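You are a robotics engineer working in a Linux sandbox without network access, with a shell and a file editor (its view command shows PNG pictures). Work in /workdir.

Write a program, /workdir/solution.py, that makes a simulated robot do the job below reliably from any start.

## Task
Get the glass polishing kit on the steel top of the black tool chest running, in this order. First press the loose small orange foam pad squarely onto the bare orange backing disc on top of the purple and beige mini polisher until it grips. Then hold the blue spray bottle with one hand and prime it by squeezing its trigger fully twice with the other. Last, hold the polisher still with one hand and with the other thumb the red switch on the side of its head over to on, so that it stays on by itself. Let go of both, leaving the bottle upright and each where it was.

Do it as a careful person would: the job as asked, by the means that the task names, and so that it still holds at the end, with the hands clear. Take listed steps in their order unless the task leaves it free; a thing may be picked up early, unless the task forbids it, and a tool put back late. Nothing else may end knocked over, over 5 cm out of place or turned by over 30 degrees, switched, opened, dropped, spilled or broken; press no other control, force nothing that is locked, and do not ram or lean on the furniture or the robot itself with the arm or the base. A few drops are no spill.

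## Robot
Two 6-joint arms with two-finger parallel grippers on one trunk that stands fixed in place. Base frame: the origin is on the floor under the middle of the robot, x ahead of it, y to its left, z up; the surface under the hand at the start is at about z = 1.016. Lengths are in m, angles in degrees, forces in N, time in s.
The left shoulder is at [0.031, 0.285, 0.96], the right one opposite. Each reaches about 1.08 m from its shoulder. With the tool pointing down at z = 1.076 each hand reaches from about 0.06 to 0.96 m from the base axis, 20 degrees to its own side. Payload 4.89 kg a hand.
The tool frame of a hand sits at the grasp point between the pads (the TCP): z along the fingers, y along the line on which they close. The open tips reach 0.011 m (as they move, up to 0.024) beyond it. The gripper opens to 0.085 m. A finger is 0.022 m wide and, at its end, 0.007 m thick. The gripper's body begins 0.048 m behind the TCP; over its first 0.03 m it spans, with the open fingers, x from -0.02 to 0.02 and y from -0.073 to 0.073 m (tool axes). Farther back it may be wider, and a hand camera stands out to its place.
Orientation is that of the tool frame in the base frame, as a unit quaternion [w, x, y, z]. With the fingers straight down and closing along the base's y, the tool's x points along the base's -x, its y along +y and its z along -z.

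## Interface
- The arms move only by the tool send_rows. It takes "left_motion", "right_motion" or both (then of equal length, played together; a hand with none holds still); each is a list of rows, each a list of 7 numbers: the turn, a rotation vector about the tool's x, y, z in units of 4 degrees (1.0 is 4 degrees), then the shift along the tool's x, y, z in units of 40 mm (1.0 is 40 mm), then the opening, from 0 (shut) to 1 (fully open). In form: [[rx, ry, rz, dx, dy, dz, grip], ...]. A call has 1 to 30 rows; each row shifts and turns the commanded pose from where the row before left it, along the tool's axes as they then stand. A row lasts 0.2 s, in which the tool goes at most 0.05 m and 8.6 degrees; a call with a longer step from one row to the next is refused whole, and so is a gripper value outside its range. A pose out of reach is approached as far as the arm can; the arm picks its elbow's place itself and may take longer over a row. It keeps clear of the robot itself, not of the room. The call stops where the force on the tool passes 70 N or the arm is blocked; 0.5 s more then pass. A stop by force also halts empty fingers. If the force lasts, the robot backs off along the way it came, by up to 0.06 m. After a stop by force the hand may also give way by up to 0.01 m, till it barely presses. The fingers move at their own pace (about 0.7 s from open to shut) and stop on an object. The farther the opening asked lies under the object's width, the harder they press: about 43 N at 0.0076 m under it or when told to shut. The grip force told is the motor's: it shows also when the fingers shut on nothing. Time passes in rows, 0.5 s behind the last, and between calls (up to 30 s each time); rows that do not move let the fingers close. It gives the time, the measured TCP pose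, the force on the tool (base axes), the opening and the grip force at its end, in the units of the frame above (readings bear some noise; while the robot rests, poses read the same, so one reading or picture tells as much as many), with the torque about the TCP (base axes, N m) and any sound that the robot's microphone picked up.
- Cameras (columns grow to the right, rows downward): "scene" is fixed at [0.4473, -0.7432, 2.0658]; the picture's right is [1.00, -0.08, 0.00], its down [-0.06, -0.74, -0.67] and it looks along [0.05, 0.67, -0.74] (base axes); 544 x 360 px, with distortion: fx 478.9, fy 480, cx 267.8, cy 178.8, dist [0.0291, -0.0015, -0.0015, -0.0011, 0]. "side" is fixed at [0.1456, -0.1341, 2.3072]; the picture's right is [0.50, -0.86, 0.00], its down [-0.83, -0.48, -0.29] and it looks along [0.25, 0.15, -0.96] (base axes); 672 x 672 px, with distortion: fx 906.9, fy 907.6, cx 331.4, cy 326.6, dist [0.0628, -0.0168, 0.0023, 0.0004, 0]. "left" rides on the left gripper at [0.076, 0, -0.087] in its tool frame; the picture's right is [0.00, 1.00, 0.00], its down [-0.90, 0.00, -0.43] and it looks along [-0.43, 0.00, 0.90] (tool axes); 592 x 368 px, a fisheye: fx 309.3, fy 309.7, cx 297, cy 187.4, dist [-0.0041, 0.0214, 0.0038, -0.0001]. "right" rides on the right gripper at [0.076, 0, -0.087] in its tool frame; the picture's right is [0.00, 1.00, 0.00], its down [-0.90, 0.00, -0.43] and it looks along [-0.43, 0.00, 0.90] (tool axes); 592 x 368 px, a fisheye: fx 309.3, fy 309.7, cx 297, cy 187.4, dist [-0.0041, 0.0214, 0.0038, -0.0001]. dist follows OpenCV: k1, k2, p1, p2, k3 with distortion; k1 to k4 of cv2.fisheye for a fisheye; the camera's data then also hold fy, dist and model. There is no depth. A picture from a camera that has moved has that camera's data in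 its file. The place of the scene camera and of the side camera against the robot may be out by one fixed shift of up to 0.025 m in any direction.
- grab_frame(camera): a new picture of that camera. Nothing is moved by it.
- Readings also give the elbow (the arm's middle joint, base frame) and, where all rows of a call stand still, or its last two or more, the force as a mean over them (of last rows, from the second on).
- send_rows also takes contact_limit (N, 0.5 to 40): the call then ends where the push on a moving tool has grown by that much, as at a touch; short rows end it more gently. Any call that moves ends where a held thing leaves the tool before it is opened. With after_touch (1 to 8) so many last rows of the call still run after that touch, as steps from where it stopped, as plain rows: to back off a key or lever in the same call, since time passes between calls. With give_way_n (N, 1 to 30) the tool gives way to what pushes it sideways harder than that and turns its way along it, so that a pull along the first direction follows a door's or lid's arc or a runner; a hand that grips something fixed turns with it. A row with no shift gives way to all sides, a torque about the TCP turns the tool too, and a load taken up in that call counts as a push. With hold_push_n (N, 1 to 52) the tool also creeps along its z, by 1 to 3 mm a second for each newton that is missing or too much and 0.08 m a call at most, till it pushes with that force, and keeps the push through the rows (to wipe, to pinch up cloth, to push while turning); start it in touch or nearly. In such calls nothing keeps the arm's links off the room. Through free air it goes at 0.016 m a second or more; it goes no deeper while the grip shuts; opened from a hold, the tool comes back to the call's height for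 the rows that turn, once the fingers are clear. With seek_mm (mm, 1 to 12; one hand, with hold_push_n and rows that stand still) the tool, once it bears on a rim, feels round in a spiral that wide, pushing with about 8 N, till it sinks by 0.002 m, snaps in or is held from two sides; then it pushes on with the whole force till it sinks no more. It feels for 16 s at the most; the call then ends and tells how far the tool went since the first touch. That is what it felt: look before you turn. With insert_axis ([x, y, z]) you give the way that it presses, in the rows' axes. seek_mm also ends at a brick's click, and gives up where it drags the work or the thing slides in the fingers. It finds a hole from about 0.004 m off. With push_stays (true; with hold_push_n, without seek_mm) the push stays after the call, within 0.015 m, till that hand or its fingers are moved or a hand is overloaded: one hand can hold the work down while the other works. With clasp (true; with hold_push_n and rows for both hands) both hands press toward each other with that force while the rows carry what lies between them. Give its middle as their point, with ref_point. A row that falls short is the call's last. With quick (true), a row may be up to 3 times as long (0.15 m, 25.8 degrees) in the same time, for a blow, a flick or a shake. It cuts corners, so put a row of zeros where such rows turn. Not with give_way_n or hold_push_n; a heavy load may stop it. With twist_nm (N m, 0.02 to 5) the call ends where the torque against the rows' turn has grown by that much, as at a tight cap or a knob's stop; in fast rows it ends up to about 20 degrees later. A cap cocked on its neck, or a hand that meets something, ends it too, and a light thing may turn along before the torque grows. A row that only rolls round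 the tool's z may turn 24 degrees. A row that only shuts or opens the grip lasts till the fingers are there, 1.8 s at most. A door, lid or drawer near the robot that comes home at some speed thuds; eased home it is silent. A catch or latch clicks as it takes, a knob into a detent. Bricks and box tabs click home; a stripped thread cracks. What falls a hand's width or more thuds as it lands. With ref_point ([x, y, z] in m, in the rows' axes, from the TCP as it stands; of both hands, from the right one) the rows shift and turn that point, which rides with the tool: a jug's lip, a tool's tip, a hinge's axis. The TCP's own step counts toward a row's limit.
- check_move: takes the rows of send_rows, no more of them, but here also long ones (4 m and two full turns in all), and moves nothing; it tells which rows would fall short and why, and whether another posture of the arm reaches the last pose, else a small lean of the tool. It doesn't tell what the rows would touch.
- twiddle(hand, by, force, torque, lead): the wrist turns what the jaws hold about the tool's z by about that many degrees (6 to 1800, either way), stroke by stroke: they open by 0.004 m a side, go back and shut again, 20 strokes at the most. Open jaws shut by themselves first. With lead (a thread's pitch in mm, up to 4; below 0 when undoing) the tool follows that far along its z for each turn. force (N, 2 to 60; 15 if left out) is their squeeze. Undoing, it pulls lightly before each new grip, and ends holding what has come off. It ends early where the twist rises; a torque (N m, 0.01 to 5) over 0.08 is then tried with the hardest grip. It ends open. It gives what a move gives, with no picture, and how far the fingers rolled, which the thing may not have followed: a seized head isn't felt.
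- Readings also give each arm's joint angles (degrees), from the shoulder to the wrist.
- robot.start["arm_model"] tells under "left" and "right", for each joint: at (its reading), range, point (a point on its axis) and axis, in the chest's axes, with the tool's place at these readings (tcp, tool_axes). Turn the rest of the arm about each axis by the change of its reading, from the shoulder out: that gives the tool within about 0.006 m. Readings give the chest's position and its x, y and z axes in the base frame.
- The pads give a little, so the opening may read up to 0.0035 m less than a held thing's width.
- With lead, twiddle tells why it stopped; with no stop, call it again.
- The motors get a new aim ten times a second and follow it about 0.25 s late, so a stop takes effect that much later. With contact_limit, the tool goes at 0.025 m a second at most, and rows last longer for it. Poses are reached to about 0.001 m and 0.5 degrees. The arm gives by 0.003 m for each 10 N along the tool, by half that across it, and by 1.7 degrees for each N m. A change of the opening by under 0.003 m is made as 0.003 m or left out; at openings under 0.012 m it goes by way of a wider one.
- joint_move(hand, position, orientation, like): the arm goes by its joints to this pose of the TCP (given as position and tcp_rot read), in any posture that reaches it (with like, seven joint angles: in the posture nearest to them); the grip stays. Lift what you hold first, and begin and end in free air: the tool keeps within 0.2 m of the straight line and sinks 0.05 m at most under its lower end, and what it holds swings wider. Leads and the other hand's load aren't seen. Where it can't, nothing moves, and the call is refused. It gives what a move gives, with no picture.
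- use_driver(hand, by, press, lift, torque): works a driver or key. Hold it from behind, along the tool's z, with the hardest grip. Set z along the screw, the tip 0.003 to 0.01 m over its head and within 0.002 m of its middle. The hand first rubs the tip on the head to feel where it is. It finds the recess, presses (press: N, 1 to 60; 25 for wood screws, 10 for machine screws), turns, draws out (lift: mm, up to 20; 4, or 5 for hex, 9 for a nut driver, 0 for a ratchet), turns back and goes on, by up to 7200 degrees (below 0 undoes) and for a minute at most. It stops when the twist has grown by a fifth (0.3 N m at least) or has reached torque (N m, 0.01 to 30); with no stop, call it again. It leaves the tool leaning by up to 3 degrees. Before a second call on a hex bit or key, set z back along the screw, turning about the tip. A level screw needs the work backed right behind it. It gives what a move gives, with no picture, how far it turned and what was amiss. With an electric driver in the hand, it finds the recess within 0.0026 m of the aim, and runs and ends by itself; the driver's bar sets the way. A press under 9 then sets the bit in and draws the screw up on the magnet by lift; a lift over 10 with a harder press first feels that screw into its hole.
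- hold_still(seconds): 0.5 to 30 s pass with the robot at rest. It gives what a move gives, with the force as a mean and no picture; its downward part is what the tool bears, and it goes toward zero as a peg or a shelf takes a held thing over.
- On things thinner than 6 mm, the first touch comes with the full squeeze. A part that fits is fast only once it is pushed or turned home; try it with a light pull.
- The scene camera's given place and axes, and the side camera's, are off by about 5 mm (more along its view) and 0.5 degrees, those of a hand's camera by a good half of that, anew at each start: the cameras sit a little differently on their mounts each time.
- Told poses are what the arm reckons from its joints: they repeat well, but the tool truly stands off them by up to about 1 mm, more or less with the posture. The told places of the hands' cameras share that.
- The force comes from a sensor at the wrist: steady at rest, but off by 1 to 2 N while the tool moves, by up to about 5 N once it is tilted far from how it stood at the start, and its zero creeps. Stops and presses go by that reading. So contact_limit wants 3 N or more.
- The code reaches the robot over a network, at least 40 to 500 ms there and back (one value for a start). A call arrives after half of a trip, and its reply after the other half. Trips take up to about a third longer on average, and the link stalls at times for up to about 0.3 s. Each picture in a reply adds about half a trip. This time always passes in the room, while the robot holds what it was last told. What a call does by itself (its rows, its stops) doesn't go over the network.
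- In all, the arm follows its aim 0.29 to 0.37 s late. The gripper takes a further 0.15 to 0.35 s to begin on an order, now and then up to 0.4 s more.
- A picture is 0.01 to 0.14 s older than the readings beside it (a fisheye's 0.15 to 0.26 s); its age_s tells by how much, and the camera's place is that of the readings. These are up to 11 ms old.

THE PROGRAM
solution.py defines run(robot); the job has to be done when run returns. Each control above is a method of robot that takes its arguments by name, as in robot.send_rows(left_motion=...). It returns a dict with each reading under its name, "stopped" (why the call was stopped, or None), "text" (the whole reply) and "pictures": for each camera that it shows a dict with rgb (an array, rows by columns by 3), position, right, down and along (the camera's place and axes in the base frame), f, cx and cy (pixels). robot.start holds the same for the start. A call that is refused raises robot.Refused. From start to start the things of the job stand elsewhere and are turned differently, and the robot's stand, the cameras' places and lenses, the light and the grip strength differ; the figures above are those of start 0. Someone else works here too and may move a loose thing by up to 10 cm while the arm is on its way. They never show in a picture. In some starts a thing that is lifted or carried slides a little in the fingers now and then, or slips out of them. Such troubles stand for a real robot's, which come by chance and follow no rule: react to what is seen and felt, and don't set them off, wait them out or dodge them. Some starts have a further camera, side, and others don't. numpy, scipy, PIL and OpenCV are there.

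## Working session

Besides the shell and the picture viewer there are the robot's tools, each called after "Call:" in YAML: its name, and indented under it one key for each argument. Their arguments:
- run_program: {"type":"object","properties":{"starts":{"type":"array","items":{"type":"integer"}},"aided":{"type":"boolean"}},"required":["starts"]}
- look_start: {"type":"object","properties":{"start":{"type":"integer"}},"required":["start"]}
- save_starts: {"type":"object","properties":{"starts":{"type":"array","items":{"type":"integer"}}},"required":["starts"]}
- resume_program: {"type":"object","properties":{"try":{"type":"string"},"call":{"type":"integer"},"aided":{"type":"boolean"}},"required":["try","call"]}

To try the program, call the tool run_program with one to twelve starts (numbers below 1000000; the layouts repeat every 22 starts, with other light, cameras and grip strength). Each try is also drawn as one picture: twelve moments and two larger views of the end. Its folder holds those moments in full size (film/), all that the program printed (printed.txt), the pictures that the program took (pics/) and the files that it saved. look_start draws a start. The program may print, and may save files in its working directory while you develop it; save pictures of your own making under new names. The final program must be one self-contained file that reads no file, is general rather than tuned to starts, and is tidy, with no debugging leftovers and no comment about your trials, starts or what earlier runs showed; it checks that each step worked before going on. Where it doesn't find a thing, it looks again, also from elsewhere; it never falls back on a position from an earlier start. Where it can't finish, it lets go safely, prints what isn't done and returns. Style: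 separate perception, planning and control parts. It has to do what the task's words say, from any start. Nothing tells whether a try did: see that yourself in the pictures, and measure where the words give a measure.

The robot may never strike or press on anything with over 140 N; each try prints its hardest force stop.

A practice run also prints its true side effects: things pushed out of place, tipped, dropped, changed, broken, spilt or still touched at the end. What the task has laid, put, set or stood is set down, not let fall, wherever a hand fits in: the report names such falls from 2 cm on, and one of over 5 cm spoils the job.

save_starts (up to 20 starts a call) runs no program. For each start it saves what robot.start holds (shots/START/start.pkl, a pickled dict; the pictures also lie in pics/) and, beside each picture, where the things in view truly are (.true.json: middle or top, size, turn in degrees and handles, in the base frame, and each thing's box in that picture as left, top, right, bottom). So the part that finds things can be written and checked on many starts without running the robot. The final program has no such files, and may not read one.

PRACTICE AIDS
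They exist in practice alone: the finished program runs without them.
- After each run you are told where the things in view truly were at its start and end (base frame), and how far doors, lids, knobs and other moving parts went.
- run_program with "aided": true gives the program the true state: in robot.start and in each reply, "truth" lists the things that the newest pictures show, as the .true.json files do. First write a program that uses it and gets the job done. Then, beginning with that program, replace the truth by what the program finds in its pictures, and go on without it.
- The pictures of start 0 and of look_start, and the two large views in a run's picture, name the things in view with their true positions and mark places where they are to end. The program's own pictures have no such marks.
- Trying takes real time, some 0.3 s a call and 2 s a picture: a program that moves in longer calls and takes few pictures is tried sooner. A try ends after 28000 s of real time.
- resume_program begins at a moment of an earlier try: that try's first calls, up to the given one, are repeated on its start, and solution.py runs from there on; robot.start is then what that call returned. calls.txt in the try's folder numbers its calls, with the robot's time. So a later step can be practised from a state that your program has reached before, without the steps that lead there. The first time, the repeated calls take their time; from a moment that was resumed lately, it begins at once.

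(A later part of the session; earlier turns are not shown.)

```bash
cd /workdir && sed -n 860,1324p main.py; cat dev_suffix.py; cat build.sh
```

```text
    def listen(self, reply):
        self.sounds += re.findall(r"heard: (.*)", reply.get("text") or "")

    def count(self, sound):
        return sum(line.count(sound) for line in self.sounds)


class Hand:
    """Straight moves and grips of one hand; `aim` is the pose that it was last sent to."""

    def __init__(self, link, side):
        self.link, self.side = link, side
        self.aim, self.opening = self.pose(), OPEN

    def read(self, name):
        return np.array(self.link.reading[f"{self.side}_{name}"], float)

    def pose(self):
        w, x, y, z = self.read("tcp_rot")
        return Pose(self.read("position"), Rotation.from_quat([x, y, z, w]).as_matrix())

    def row(self, rotation=(0, 0, 0), shift=(0, 0, 0)):
        return [float(v) for v in (*np.degrees(rotation) / 4, *np.divide(shift, 0.04),
                                   self.opening / OPEN)]

    def move(self, corners, step=0.045, **options):
        """Goes through the corners and comes to rest; False if something stopped it."""
        rows = []
        for corner in corners:
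            for pose in between(self.aim, corner, step, 8.0):
                rows.append(self.row(turn_between(self.aim.axes, pose.axes),
                                     self.aim.axes.T @ (pose.position - self.aim.position)))
                self.aim = pose
            rows.append(self.row())
        rows.append(self.row())
        for first in range(0, len(rows), 30):
            if not self.link.send(self.side, rows[first:first + 30], **options):
                self.aim = self.pose()
                return False
        return True

    def travel(self, corners, step=0.045):
        """A move through free air; False if the hand didn't get there."""
        if not self.move(corners, step):
            return False
        twist = np.degrees(np.linalg.norm(turn_between(self.pose().axes, self.aim.axes)))
        if self.miss() < 0.002 and twist < 1.2:
            return True
        near, self.aim = self.miss() < 0.02, self.pose()
        return near and self.move(corners[-1:], step) and self.arrived()

    def miss(self):
        return np.linalg.norm(self.pose().position - self.aim.position)

    def arrived(self):
        """Whether the hand is at its aim; if not, the aim is taken back to where the hand is."""
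        if self.miss() < 0.004:
            return True
        self.aim = self.pose()
        return False

    def feel(self, goal, force, step=0.005):
        """Moves slowly toward the goal; True if it met this much force on the way."""
        return not self.move([goal], step, contact_limit=force)

    def grip(self, opening):
        self.opening = opening
        if not self.link.send(self.side, [self.row()]):
            self.aim = self.pose()

    def grips(self, narrowest, widest, force):
        return narrowest < self.read("width") < widest and self.read("finger_force") > force


# ----------------------------------------------------------------------------------------------
# The job
# ----------------------------------------------------------------------------------------------

class Job:
    def __init__(self, robot):
        self.link = Link(robot)
        self.hands = {side: Hand(self.link, side) for side in SIDES}
        self.left, self.right = self.hands["left"], self.hands["right"]
        self.tracker = Tracker()
        self.planner = Planner(robot.start, self.tracker)
        self.lookouts = {thing.name: itertools.cycle(LOOKOUTS) for thing in (POLISHER, BOTTLE, PAD)}
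        self.carrying = False
        self.pad_aside = 0.0
        self.holder, self.run_up = None, None

    # Moving and looking

    def stances(self):
        return {side: Stance(hand.read("joint angles")[self.planner.arms[side].used], hand.opening)
                for side, hand in self.hands.items()}

    def go(self, side, goal, step=0.045):
        """Takes a hand to the goal by a clear way; False if there is none or it was stopped."""
        corners = self.planner.route(side, self.stances(), goal, self.carrying and side == "right")
        return corners is not None and self.hands[side].travel(corners, step)

    def attain(self, side, goal):
        """Tries twice for the goal; failing that, has the planner choose otherwise from now on."""
        if self.go(side, goal) or self.go(side, goal):
            return True
        self.planner.bar(side, goal)
        return False

    def reach(self, side, goal):
        if not self.attain(side, goal):
            raise Unfinished(f"the {side} hand has no clear way")

    def screens(self, thing):
        """What could be taken for the thing, or hide it: the arms, and the disc for the pad."""
        balls = np.vstack([self.planner.arms[side].links(stance.joints)
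                           for side, stance in self.stances().items()]) + (0, 0, 0, 0.01)
        if thing is PAD and POLISHER.name in self.tracker.standing:
            disc = self.tracker.place(POLISHER)[:3] + DISC_HEIGHT * UP
            balls = np.vstack([balls, np.r_[disc, 0.03 + 2 * self.tracker.doubt(POLISHER)[0]]])
        return balls

    def find(self, thing, views):
        place = locate(views, thing, self.screens(thing))
        if place is not None:
            self.tracker.reset(thing, place, 0.015)
        return place is not None

    def search(self, thing):
        """Looks for the thing with the fixed cameras, then with all from one lookout after another."""
        self.find(thing, [self.link.view(name) for name in self.link.cameras if name not in SIDES])
        for lookout in itertools.islice(self.lookouts[thing.name], len(LOOKOUTS)):
            for side, hand in self.hands.items():
                if hand.opening == OPEN:
                    self.reach(side, lookout[side])
            if self.find(thing, [self.link.view(camera) for camera in self.link.cameras]):
                return
        raise Unfinished(f"the {thing.name} can't be found")

    def observe(self, side, thing):
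        """Measures the thing with a hand's camera; gives the picture if it shows the thing."""
        view = self.link.view(side)
        sighting = recognise(view, thing, self.tracker.expected(view, thing), self.screens(thing))
        if sighting is None:
            return None
        self.tracker.update(view, thing, sighting)
        return view

    def close_in(self, side, thing, stations):
        """Looks at the thing from each station in turn, and starts over if it has been moved."""
        for _ in range(7):
            for station in stations:
                before = self.tracker.place(thing)
                if not self.attain(side, station()):
                    break
                if self.observe(side, thing) is None:
                    self.tracker.reset(thing, before, 0.03)
                    self.search(thing)
                    break
                if apart(before, self.tracker.place(thing)) > 0.012:
                    break
            else:
                return
        raise Unfinished(f"the {thing.name} can't be measured")

    # The steps

    def survey(self):
        """Finds the kit and measures the bottle and the polisher from close by."""
        views = [View(camera, picture) for camera, picture in self.link.reading["pictures"].items()]
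        found = {thing.name: self.find(thing, views) for thing in (POLISHER, BOTTLE, PAD)}
        for side, hand in self.hands.items():
            rise = HOME[side].position[2] - hand.aim.position[2]
            if rise > 0.01:
                hand.travel([moved(hand.aim, rise * UP)])
        for thing in (POLISHER, BOTTLE):
            if not found[thing.name]:
                self.search(thing)
        self.planner.note_cabinet()
        self.close_in("left", BOTTLE, [self.planner.over_bottle])
        self.reach("left", HOME["left"])
        if not found[PAD.name]:
            self.search(PAD)
        self.close_in("right", POLISHER, [lambda: self.planner.over_disc(80),
                                          lambda: self.planner.over_disc(0)])

    def fit_pad(self):
        for _ in range(7):
            if self.take_pad() and self.set_pad() and self.pad_offset() < 0.0017 and self.press_pad():
                break
        else:
            raise Unfinished("the pad doesn't grip")
        self.tracker.take_away(PAD)
        self.tracker.standing[POLISHER.name] = POLISHER_WITH_PAD

    def pad_offset(self):
        return apart(self.tracker.place(PAD), self.tracker.place(POLISHER))

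    def pad_on_top(self):
        return self.tracker.place(PAD)[2] < TOP + 0.05

    def take_pad(self):
        hand, grasp = self.right, self.planner.pad_grasp
        if self.pad_on_top():
            self.close_in("right", PAD, [lambda: backed(grasp(), 0.075),
                                         lambda: backed(grasp(), 0.028)])
        goal = grasp()
        self.reach("right", backed(goal, 0.025))
        if not hand.feel(goal, 4.0):
            hand.grip(0.058)
            self.carrying = self.holds_pad()
        if not self.carrying:
            hand.grip(OPEN)
            hand.travel([backed(goal, 0.04)])
            self.observe("right", PAD)
        return self.carrying

    def holds_pad(self):
        return self.right.grips(0.05, 0.07, 2.0)

    def set_pad(self):
        """Sets the held pad on the disc and looks where it lies; False if it isn't there."""
        hand, closing, laid = self.right, self.right.aim.axes[:, 1], True
        self.tracker.take_away(PAD)
        try:
            self.lay_pad()
        except Slipped:
            laid = False
        self.carrying = False
        hand.grip(OPEN)
        hand.travel([self.planner.lifted(hand.aim, 0.027)])
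        self.reach("right", self.planner.over_disc(0))
        disc = self.tracker.place(POLISHER)
        self.tracker.reset(PAD, disc + np.r_[DISC_HEIGHT * UP, 0.0], 0.01)
        if self.observe("right", PAD) is None:
            self.tracker.take_away(PAD)
            self.close_in("right", POLISHER, [lambda: self.planner.over_disc(0)])
            self.search(PAD)
            return False
        if laid:
            self.pad_aside += np.clip((self.tracker.place(PAD) - disc)[:3] @ closing, -0.002, 0.002)
        return True

    def lay_pad(self):
        """Carries the pad over the disc and lowers it until it bears."""
        hand, foot = self.right, self.tracker.place(PAD)[:3]
        hang = foot - hand.aim.position + self.pad_aside * hand.aim.axes[:, 1]
        self.carry(self.planner.lifted(hand.aim, TOP + CARRY_HEIGHT - foot[2]))
        for attempt in range(3):
            if attempt or self.pad_on_top():
                hang = self.sight_disc(hang)
            self.carry(self.planner.pad_over_disc(hand.aim.axes, hang, 0.0))
            lag = (hand.aim.position - hand.pose().position) * (1, 1, 0)
            bears = hand.feel(moved(hand.aim, lag - 0.022 * UP), 3.0, 0.0015)
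            if not self.holds_pad():
                raise Slipped
            if bears:
                return
            self.carry(moved(hand.aim, 0.022 * UP))
        raise Unfinished("the pad doesn't meet the disc")

    def sight_disc(self, hang):
        """Measures the disc and the held pad in one picture; gives the pad's foot from the TCP."""
        hand, axes = self.right, self.right.aim.axes
        for _ in range(4):
            before = self.tracker.place(POLISHER)
            self.carry(self.planner.pad_over_disc(axes, hang, 0.11))
            view = self.observe("right", POLISHER)
            if view is None:
                self.search(POLISHER)
            elif apart(before, self.tracker.place(POLISHER)) < 0.012:
                place = np.r_[hand.pose().position + hang, heading_of(axes)]
                shift = held_pad_shift(view, self.tracker.apparent(view, place))
                self.pad_aside += shift @ axes[:, 1]
                return hang + shift
        raise Unfinished("the disc can't be measured")

    def carry(self, goal):
        for _ in range(3):
            arrived = self.go("right", goal, 0.025)
            if not self.holds_pad():
                raise Slipped
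            if arrived:
                return
        raise Unfinished("the pad has no clear way")

    def press_pad(self):
        """Presses on the pad's middle with shut fingers; True if it snaps on."""
        hand, snaps = self.right, self.link.count("snap")
        middle = self.tracker.place(PAD)[:3] + PAD_HEIGHT * UP
        over = backed(Pose(middle + 0.008 * UP, hand.aim.axes), 0.024)
        hand.travel([over])
        hand.grip(0.0)
        for force in (22.0, 34.0):
            hand.feel(moved(over, -0.032 * UP), force, 0.00125)
            hand.travel([over])
            if self.link.count("snap") > snaps:
                break
        hand.grip(OPEN)
        grips = self.link.count("snap") > snaps or self.pad_resists()
        if self.observe("right", PAD) is None or (grips and self.pad_offset() > 0.006):
            raise Unfinished("the pad doesn't sit squarely")
        return grips

    def pad_resists(self):
        """Tries the pad with a light pull."""
        hand, over = self.right, self.right.aim
        low = Pose(self.tracker.place(PAD)[:3] + (PAD_HEIGHT + 0.001) * UP, over.axes)
        hand.travel([low])
        idle = hand.read("force")[2]
        hand.grip(0.064)
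        for lift in (0.002, 0.003, 0.004, 0.005):
            hand.move([moved(low, lift * UP)])
            resists = hand.read("force")[2] < idle - 3.0
            if resists:
                break
        hand.move([low])
        hand.grip(OPEN)
        hand.travel([over])
        return resists

    def hold(self, side, thing, point, grasp, distance, width, stations):
        """Closes a hand on the thing where it stands."""
        hand = self.hands[side]
        for _ in range(4):
            self.close_in(side, thing, stations + [lambda: backed(grasp(), distance)])
            goal = grasp()
            if not self.attain(side, backed(goal, distance - 0.005)):
                continue
            self.holder, self.run_up = hand, backed(goal, distance)
            touched = hand.feel(goal, 5.0)
            if not hand.arrived():
                self.planner.bar(side, goal)
            elif not touched:
                hand.grip(width - 0.010)
                if hand.grips(width - 0.006, width + 0.005, 12.0):
                    self.tracker.centre_in(thing, goal, point)
                    return
            self.release()
        raise Unfinished(f"the {thing.name} can't be held")

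    def release(self):
        """Opens the holding hand and takes it back the way it came."""
        hand, self.holder = self.holder, None
        hand.grip(OPEN)
        hand.travel([self.run_up], 0.02)

    def aim_at(self, side, thing, touch, distance, rise):
        """Measures the held thing from in front of where it is touched; gives the touch's pose."""
        for _ in range(4):
            before = touch()
            if not self.attain(side, moved(backed(before, distance), rise * UP)):
                continue
            if self.observe(side, thing) is None:
                distance += 0.02
            elif stride(before, touch()) < 0.012:
                break
        return touch()

    def prime_bottle(self):
        self.reach("right", HOME["right"])
        self.hold("left", BOTTLE, BOTTLE_WAIST, self.planner.bottle_grasp, 0.08, 0.070,
                  [self.planner.over_bottle])
        strokes = 0
        for _ in range(4):
            touch = self.aim_at("right", BOTTLE, lambda: self.planner.trigger_touch(self.stances()),
                                0.075, 0.025)
            ahead = level(self.tracker.place(BOTTLE)[3])
            ready = moved(touch, 0.018 * ahead)
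            if not self.attain("right", moved(ready, 0.015 * ahead)):
                continue
            self.right.grip(0.0)
            self.right.travel([ready])
            while strokes < 2 and self.squeeze_trigger(ready, ahead):
                strokes += 1
            self.right.travel([moved(ready, 0.03 * ahead)])
            self.right.grip(OPEN)
            if strokes == 2:
                break
        else:
            raise Unfinished(f"the trigger was squeezed fully {strokes} times")
        self.reach("right", HOME["right"])
        self.release()
        held_at = self.tracker.place(BOTTLE)
        if self.observe("left", BOTTLE) is None or apart(held_at, self.tracker.place(BOTTLE)) > 0.006:
            self.close_in("left", BOTTLE, [self.planner.over_bottle])
        self.reach("left", HOME["left"])

    def squeeze_trigger(self, ready, ahead):
        """One stroke, on past the pump's click until the trigger meets its stop, and back."""
        hand, clicks = self.right, self.link.count("click")
        idle, full = hand.read("force"), False
        for depth in np.arange(0.034, 0.047, 0.0025):
            full = (hand.feel(moved(ready, -depth * ahead), 26.0, 0.004)
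                    or (hand.read("force") - idle) @ ahead > 15.0)
            if full:
                break
        hand.travel([ready], 0.01)
        return full and self.link.count("click") > clicks and self.left.grips(0.06, 0.078, 10.0)

    def switch_on(self):
        side, clicks = self.planner.polisher_holder(), self.link.count("click")
        thumb = self.hands[other(side)]
        self.hold(side, POLISHER_WITH_PAD, HANDLE, lambda: self.planner.polisher_grasp(side).pose,
                  0.115, 0.062, [])
        for aside in (0.0, 0.003, -0.003, 0.0):
            touch = self.aim_at(thumb.side, POLISHER_SIDE,
                                lambda: self.planner.switch_touch(thumb.side, self.stances()).pose,
                                0.04, 0.0)
            self.thumb_switch(thumb, moved(touch, aside * level(self.tracker.place(POLISHER)[3])))
            if self.link.count("click") > clicks and self.running(thumb.side):
                break
        else:
            raise Unfinished("the polisher doesn't start")
        self.release()
        if not self.running(thumb.side):
            raise Unfinished("the polisher doesn't stay on")

    def thumb_switch(self, hand, touch):
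        """Presses the rocker in small steps until it clicks over, and comes back to look."""
        lookout, clicks = hand.aim, self.link.count("click")
        outward = level(self.tracker.place(POLISHER)[3] + 90)
        hand.grip(0.0)
        if self.attain(hand.side, moved(touch, 0.010 * outward)):
            for depth in np.arange(0.0, 0.010, 0.0015):
                met = hand.feel(moved(touch, -depth * outward), 10.0, 0.002)
                if met or self.link.count("click") > clicks:
                    break
            hand.travel([moved(touch, 0.012 * outward)], 0.01)
        self.reach(hand.side, lookout)
        hand.grip(OPEN)

    def running(self, side):
        view = self.link.view(side)
        return lamp_lit(view, self.tracker.expected(view, POLISHER))

    def withdraw(self):
        """Sets down what is carried, lets go and takes both hands home."""
        if self.carrying:
            hand, self.carrying = self.right, False
            hand.feel(moved(hand.aim, (TOP + 0.015 - hand.aim.position[2]) * UP), 3.0)
            hand.grip(OPEN)
            hand.travel([backed(hand.aim, 0.04)])
        if self.holder:
            self.release()
        away = sorted(SIDES, key=lambda side: self.hands[side].aim.position[2])
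        for _ in range(2):
            away = [side for side in away if not self.go(side, HOME[side])]
        for side in away:
            print(f"The {side} hand has no clear way home.")


def run(robot):
    job = Job(robot)
    steps = [("finding the kit", job.survey), ("fitting the pad", job.fit_pad),
             ("priming the bottle", job.prime_bottle), ("switching the polisher on", job.switch_on)]
    try:
        while steps:
            steps[0][1]()
            print("Done:", steps.pop(0)[0])
    except (Unfinished, robot.Refused) as reason:
        print(f"Stopped because {reason}. Not done:", ", ".join(name for name, _ in steps))
    try:
        job.withdraw()
    except robot.Refused as reason:
        print(f"The hands aren't back home: {reason}")


# ---- development logging ----
np.set_printoptions(precision=4, suppress=True, linewidth=220)
import sys as _sys, time as _time
def _who():
    f = _sys._getframe(2); names = []
    while f is not None:
        if isinstance(f.f_locals.get("self"), Job): names.append(f.f_code.co_name)
        f = f.f_back
    return ">".join(names[::-1])
_state = {"n": 0, "pic": 0}
def _log(*a):
    with open("log.txt", "a") as f: print(*a, file=f)
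_send = Link.send
def send(self, side, rows, **options):
    ok = _send(self, side, rows, **options); r = self.reading; _state["n"] += 1
    _log("#%d t%.1f %s %s n%d %s p%s f%s w%.4f g%.1f %s %s" % (_state["n"], r["time_s"], _who(), side, len(rows), options or "", np.array(r[side + "_position"]),
          np.round(r[side + "_force"], 1), r[side + "_width"], r[side + "_finger_force"], (r["stopped"] or "").replace("the force on the tool changed by as much as was asked; the commanded pose now lies on the row's line, as far along as the tool got", "TOUCH"), re.findall(r"heard: (.*)", r.get("text") or "") or ""))
    return ok
Link.send = send
_view = Link.view
def view(self, camera):
    _state["n"] += 1; _state["pic"] += 1
    return _view(self, camera)
Link.view = view
_update = Tracker.update
def update(self, view, thing, sighting):
    _update(self, view, thing, sighting)
    _log("   SEE #%d %s %s/%d seen%s shown%s -> %s sd%s cam%s" % (_state["n"], view.camera, thing.name, len(thing.parts), sighting.place, np.round(sighting.shown, 2), self.place(thing),
          np.round(self.doubt(thing) * (1e3, 1e3, 1e3, 1), 1), np.round(1e3 * self.state[self.SLOTS[view.camera]], 1)))
Tracker.update = update
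_recognise = recognise
def recognise(view, thing, expected, screens):
    s = _recognise(view, thing, expected, screens)
    if s is None: _log("   MISS #%d %s %s expected %s" % (_state["n"], view.camera, thing.name, expected))
    return s
_locate = locate
def locate(views, thing, screens):
    p = _locate(views, thing, screens); _log("   LOCATE", thing.name, p); return p
_lamp = lamp_lit
def lamp_lit(view, place):
    r = _lamp(view, place); _log("   LAMP", r, place); return r
_shift = held_pad_shift
def held_pad_shift(view, expected):
    r = _shift(view, expected); _log("   INHAND", np.round(r * 1e3, 1)); return r
#!/bin/bash
cd /workdir; cat main.py dev_suffix.py > solution.py; python3 -c "import solution"
```

```bash
cd /workdir && ./build.sh && python3 -c "print([22000+i for i in range(22)], 22000%22)"; cat summ.py; nproc
```

```text
[22000, 22001, 22002, 22003, 22004, 22005, 22006, 22007, 22008, 22009, 22010, 22011, 22012, 22013, 22014, 22015, 22016, 22017, 22018, 22019, 22020, 22021] 0
import sys,glob,re,numpy as np
from data import *
for run in sorted(sum((glob.glob(a) for a in sys.argv[1:]),[])):
    f=run+'/log.txt' if os.path.exists(run+'/log.txt') else run+'/printed.txt'
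    L=open(f).read().split('\n'); s=int(run.split('start')[-1]); T=true_places(C.truth(s%22)); out=[]; stage=''; disc=None
    for l in L:
        if l.startswith('#'): stage=l.split()[2]
        m=re.search(r'SEE #\d+ (\w+) (\w+)/.*-> \[([^\]]*)\]',l)
        if m:
            p=np.array(m[3].split(),float)
            if m[2]=='polisher' and 'fit_pad' in stage: disc=p
            if m[2]=='pad' and p[2]>1.1: out.append('%s(%.1f,%.1f|t %.1f,%.1f)'%('P' if 'press' in stage else 'S',*(1e3*(p-disc)[:2]),*(1e3*(p-T['polisher'])[:2])))
    t='\n'.join(L)
    print(run[5:],'miss',t.count('MISS'),'loc',t.count('LOCATE')-3,'presses',len(re.findall(r'press_pad right n\d+ \{',t)),'snap',t.count("'snap'"),'clicks',t.count("'click'"),*out,[x for x in set(re.findall(r"\['([a-z ]+)'",t)) if x not in('click','snap')] or '')
2
```

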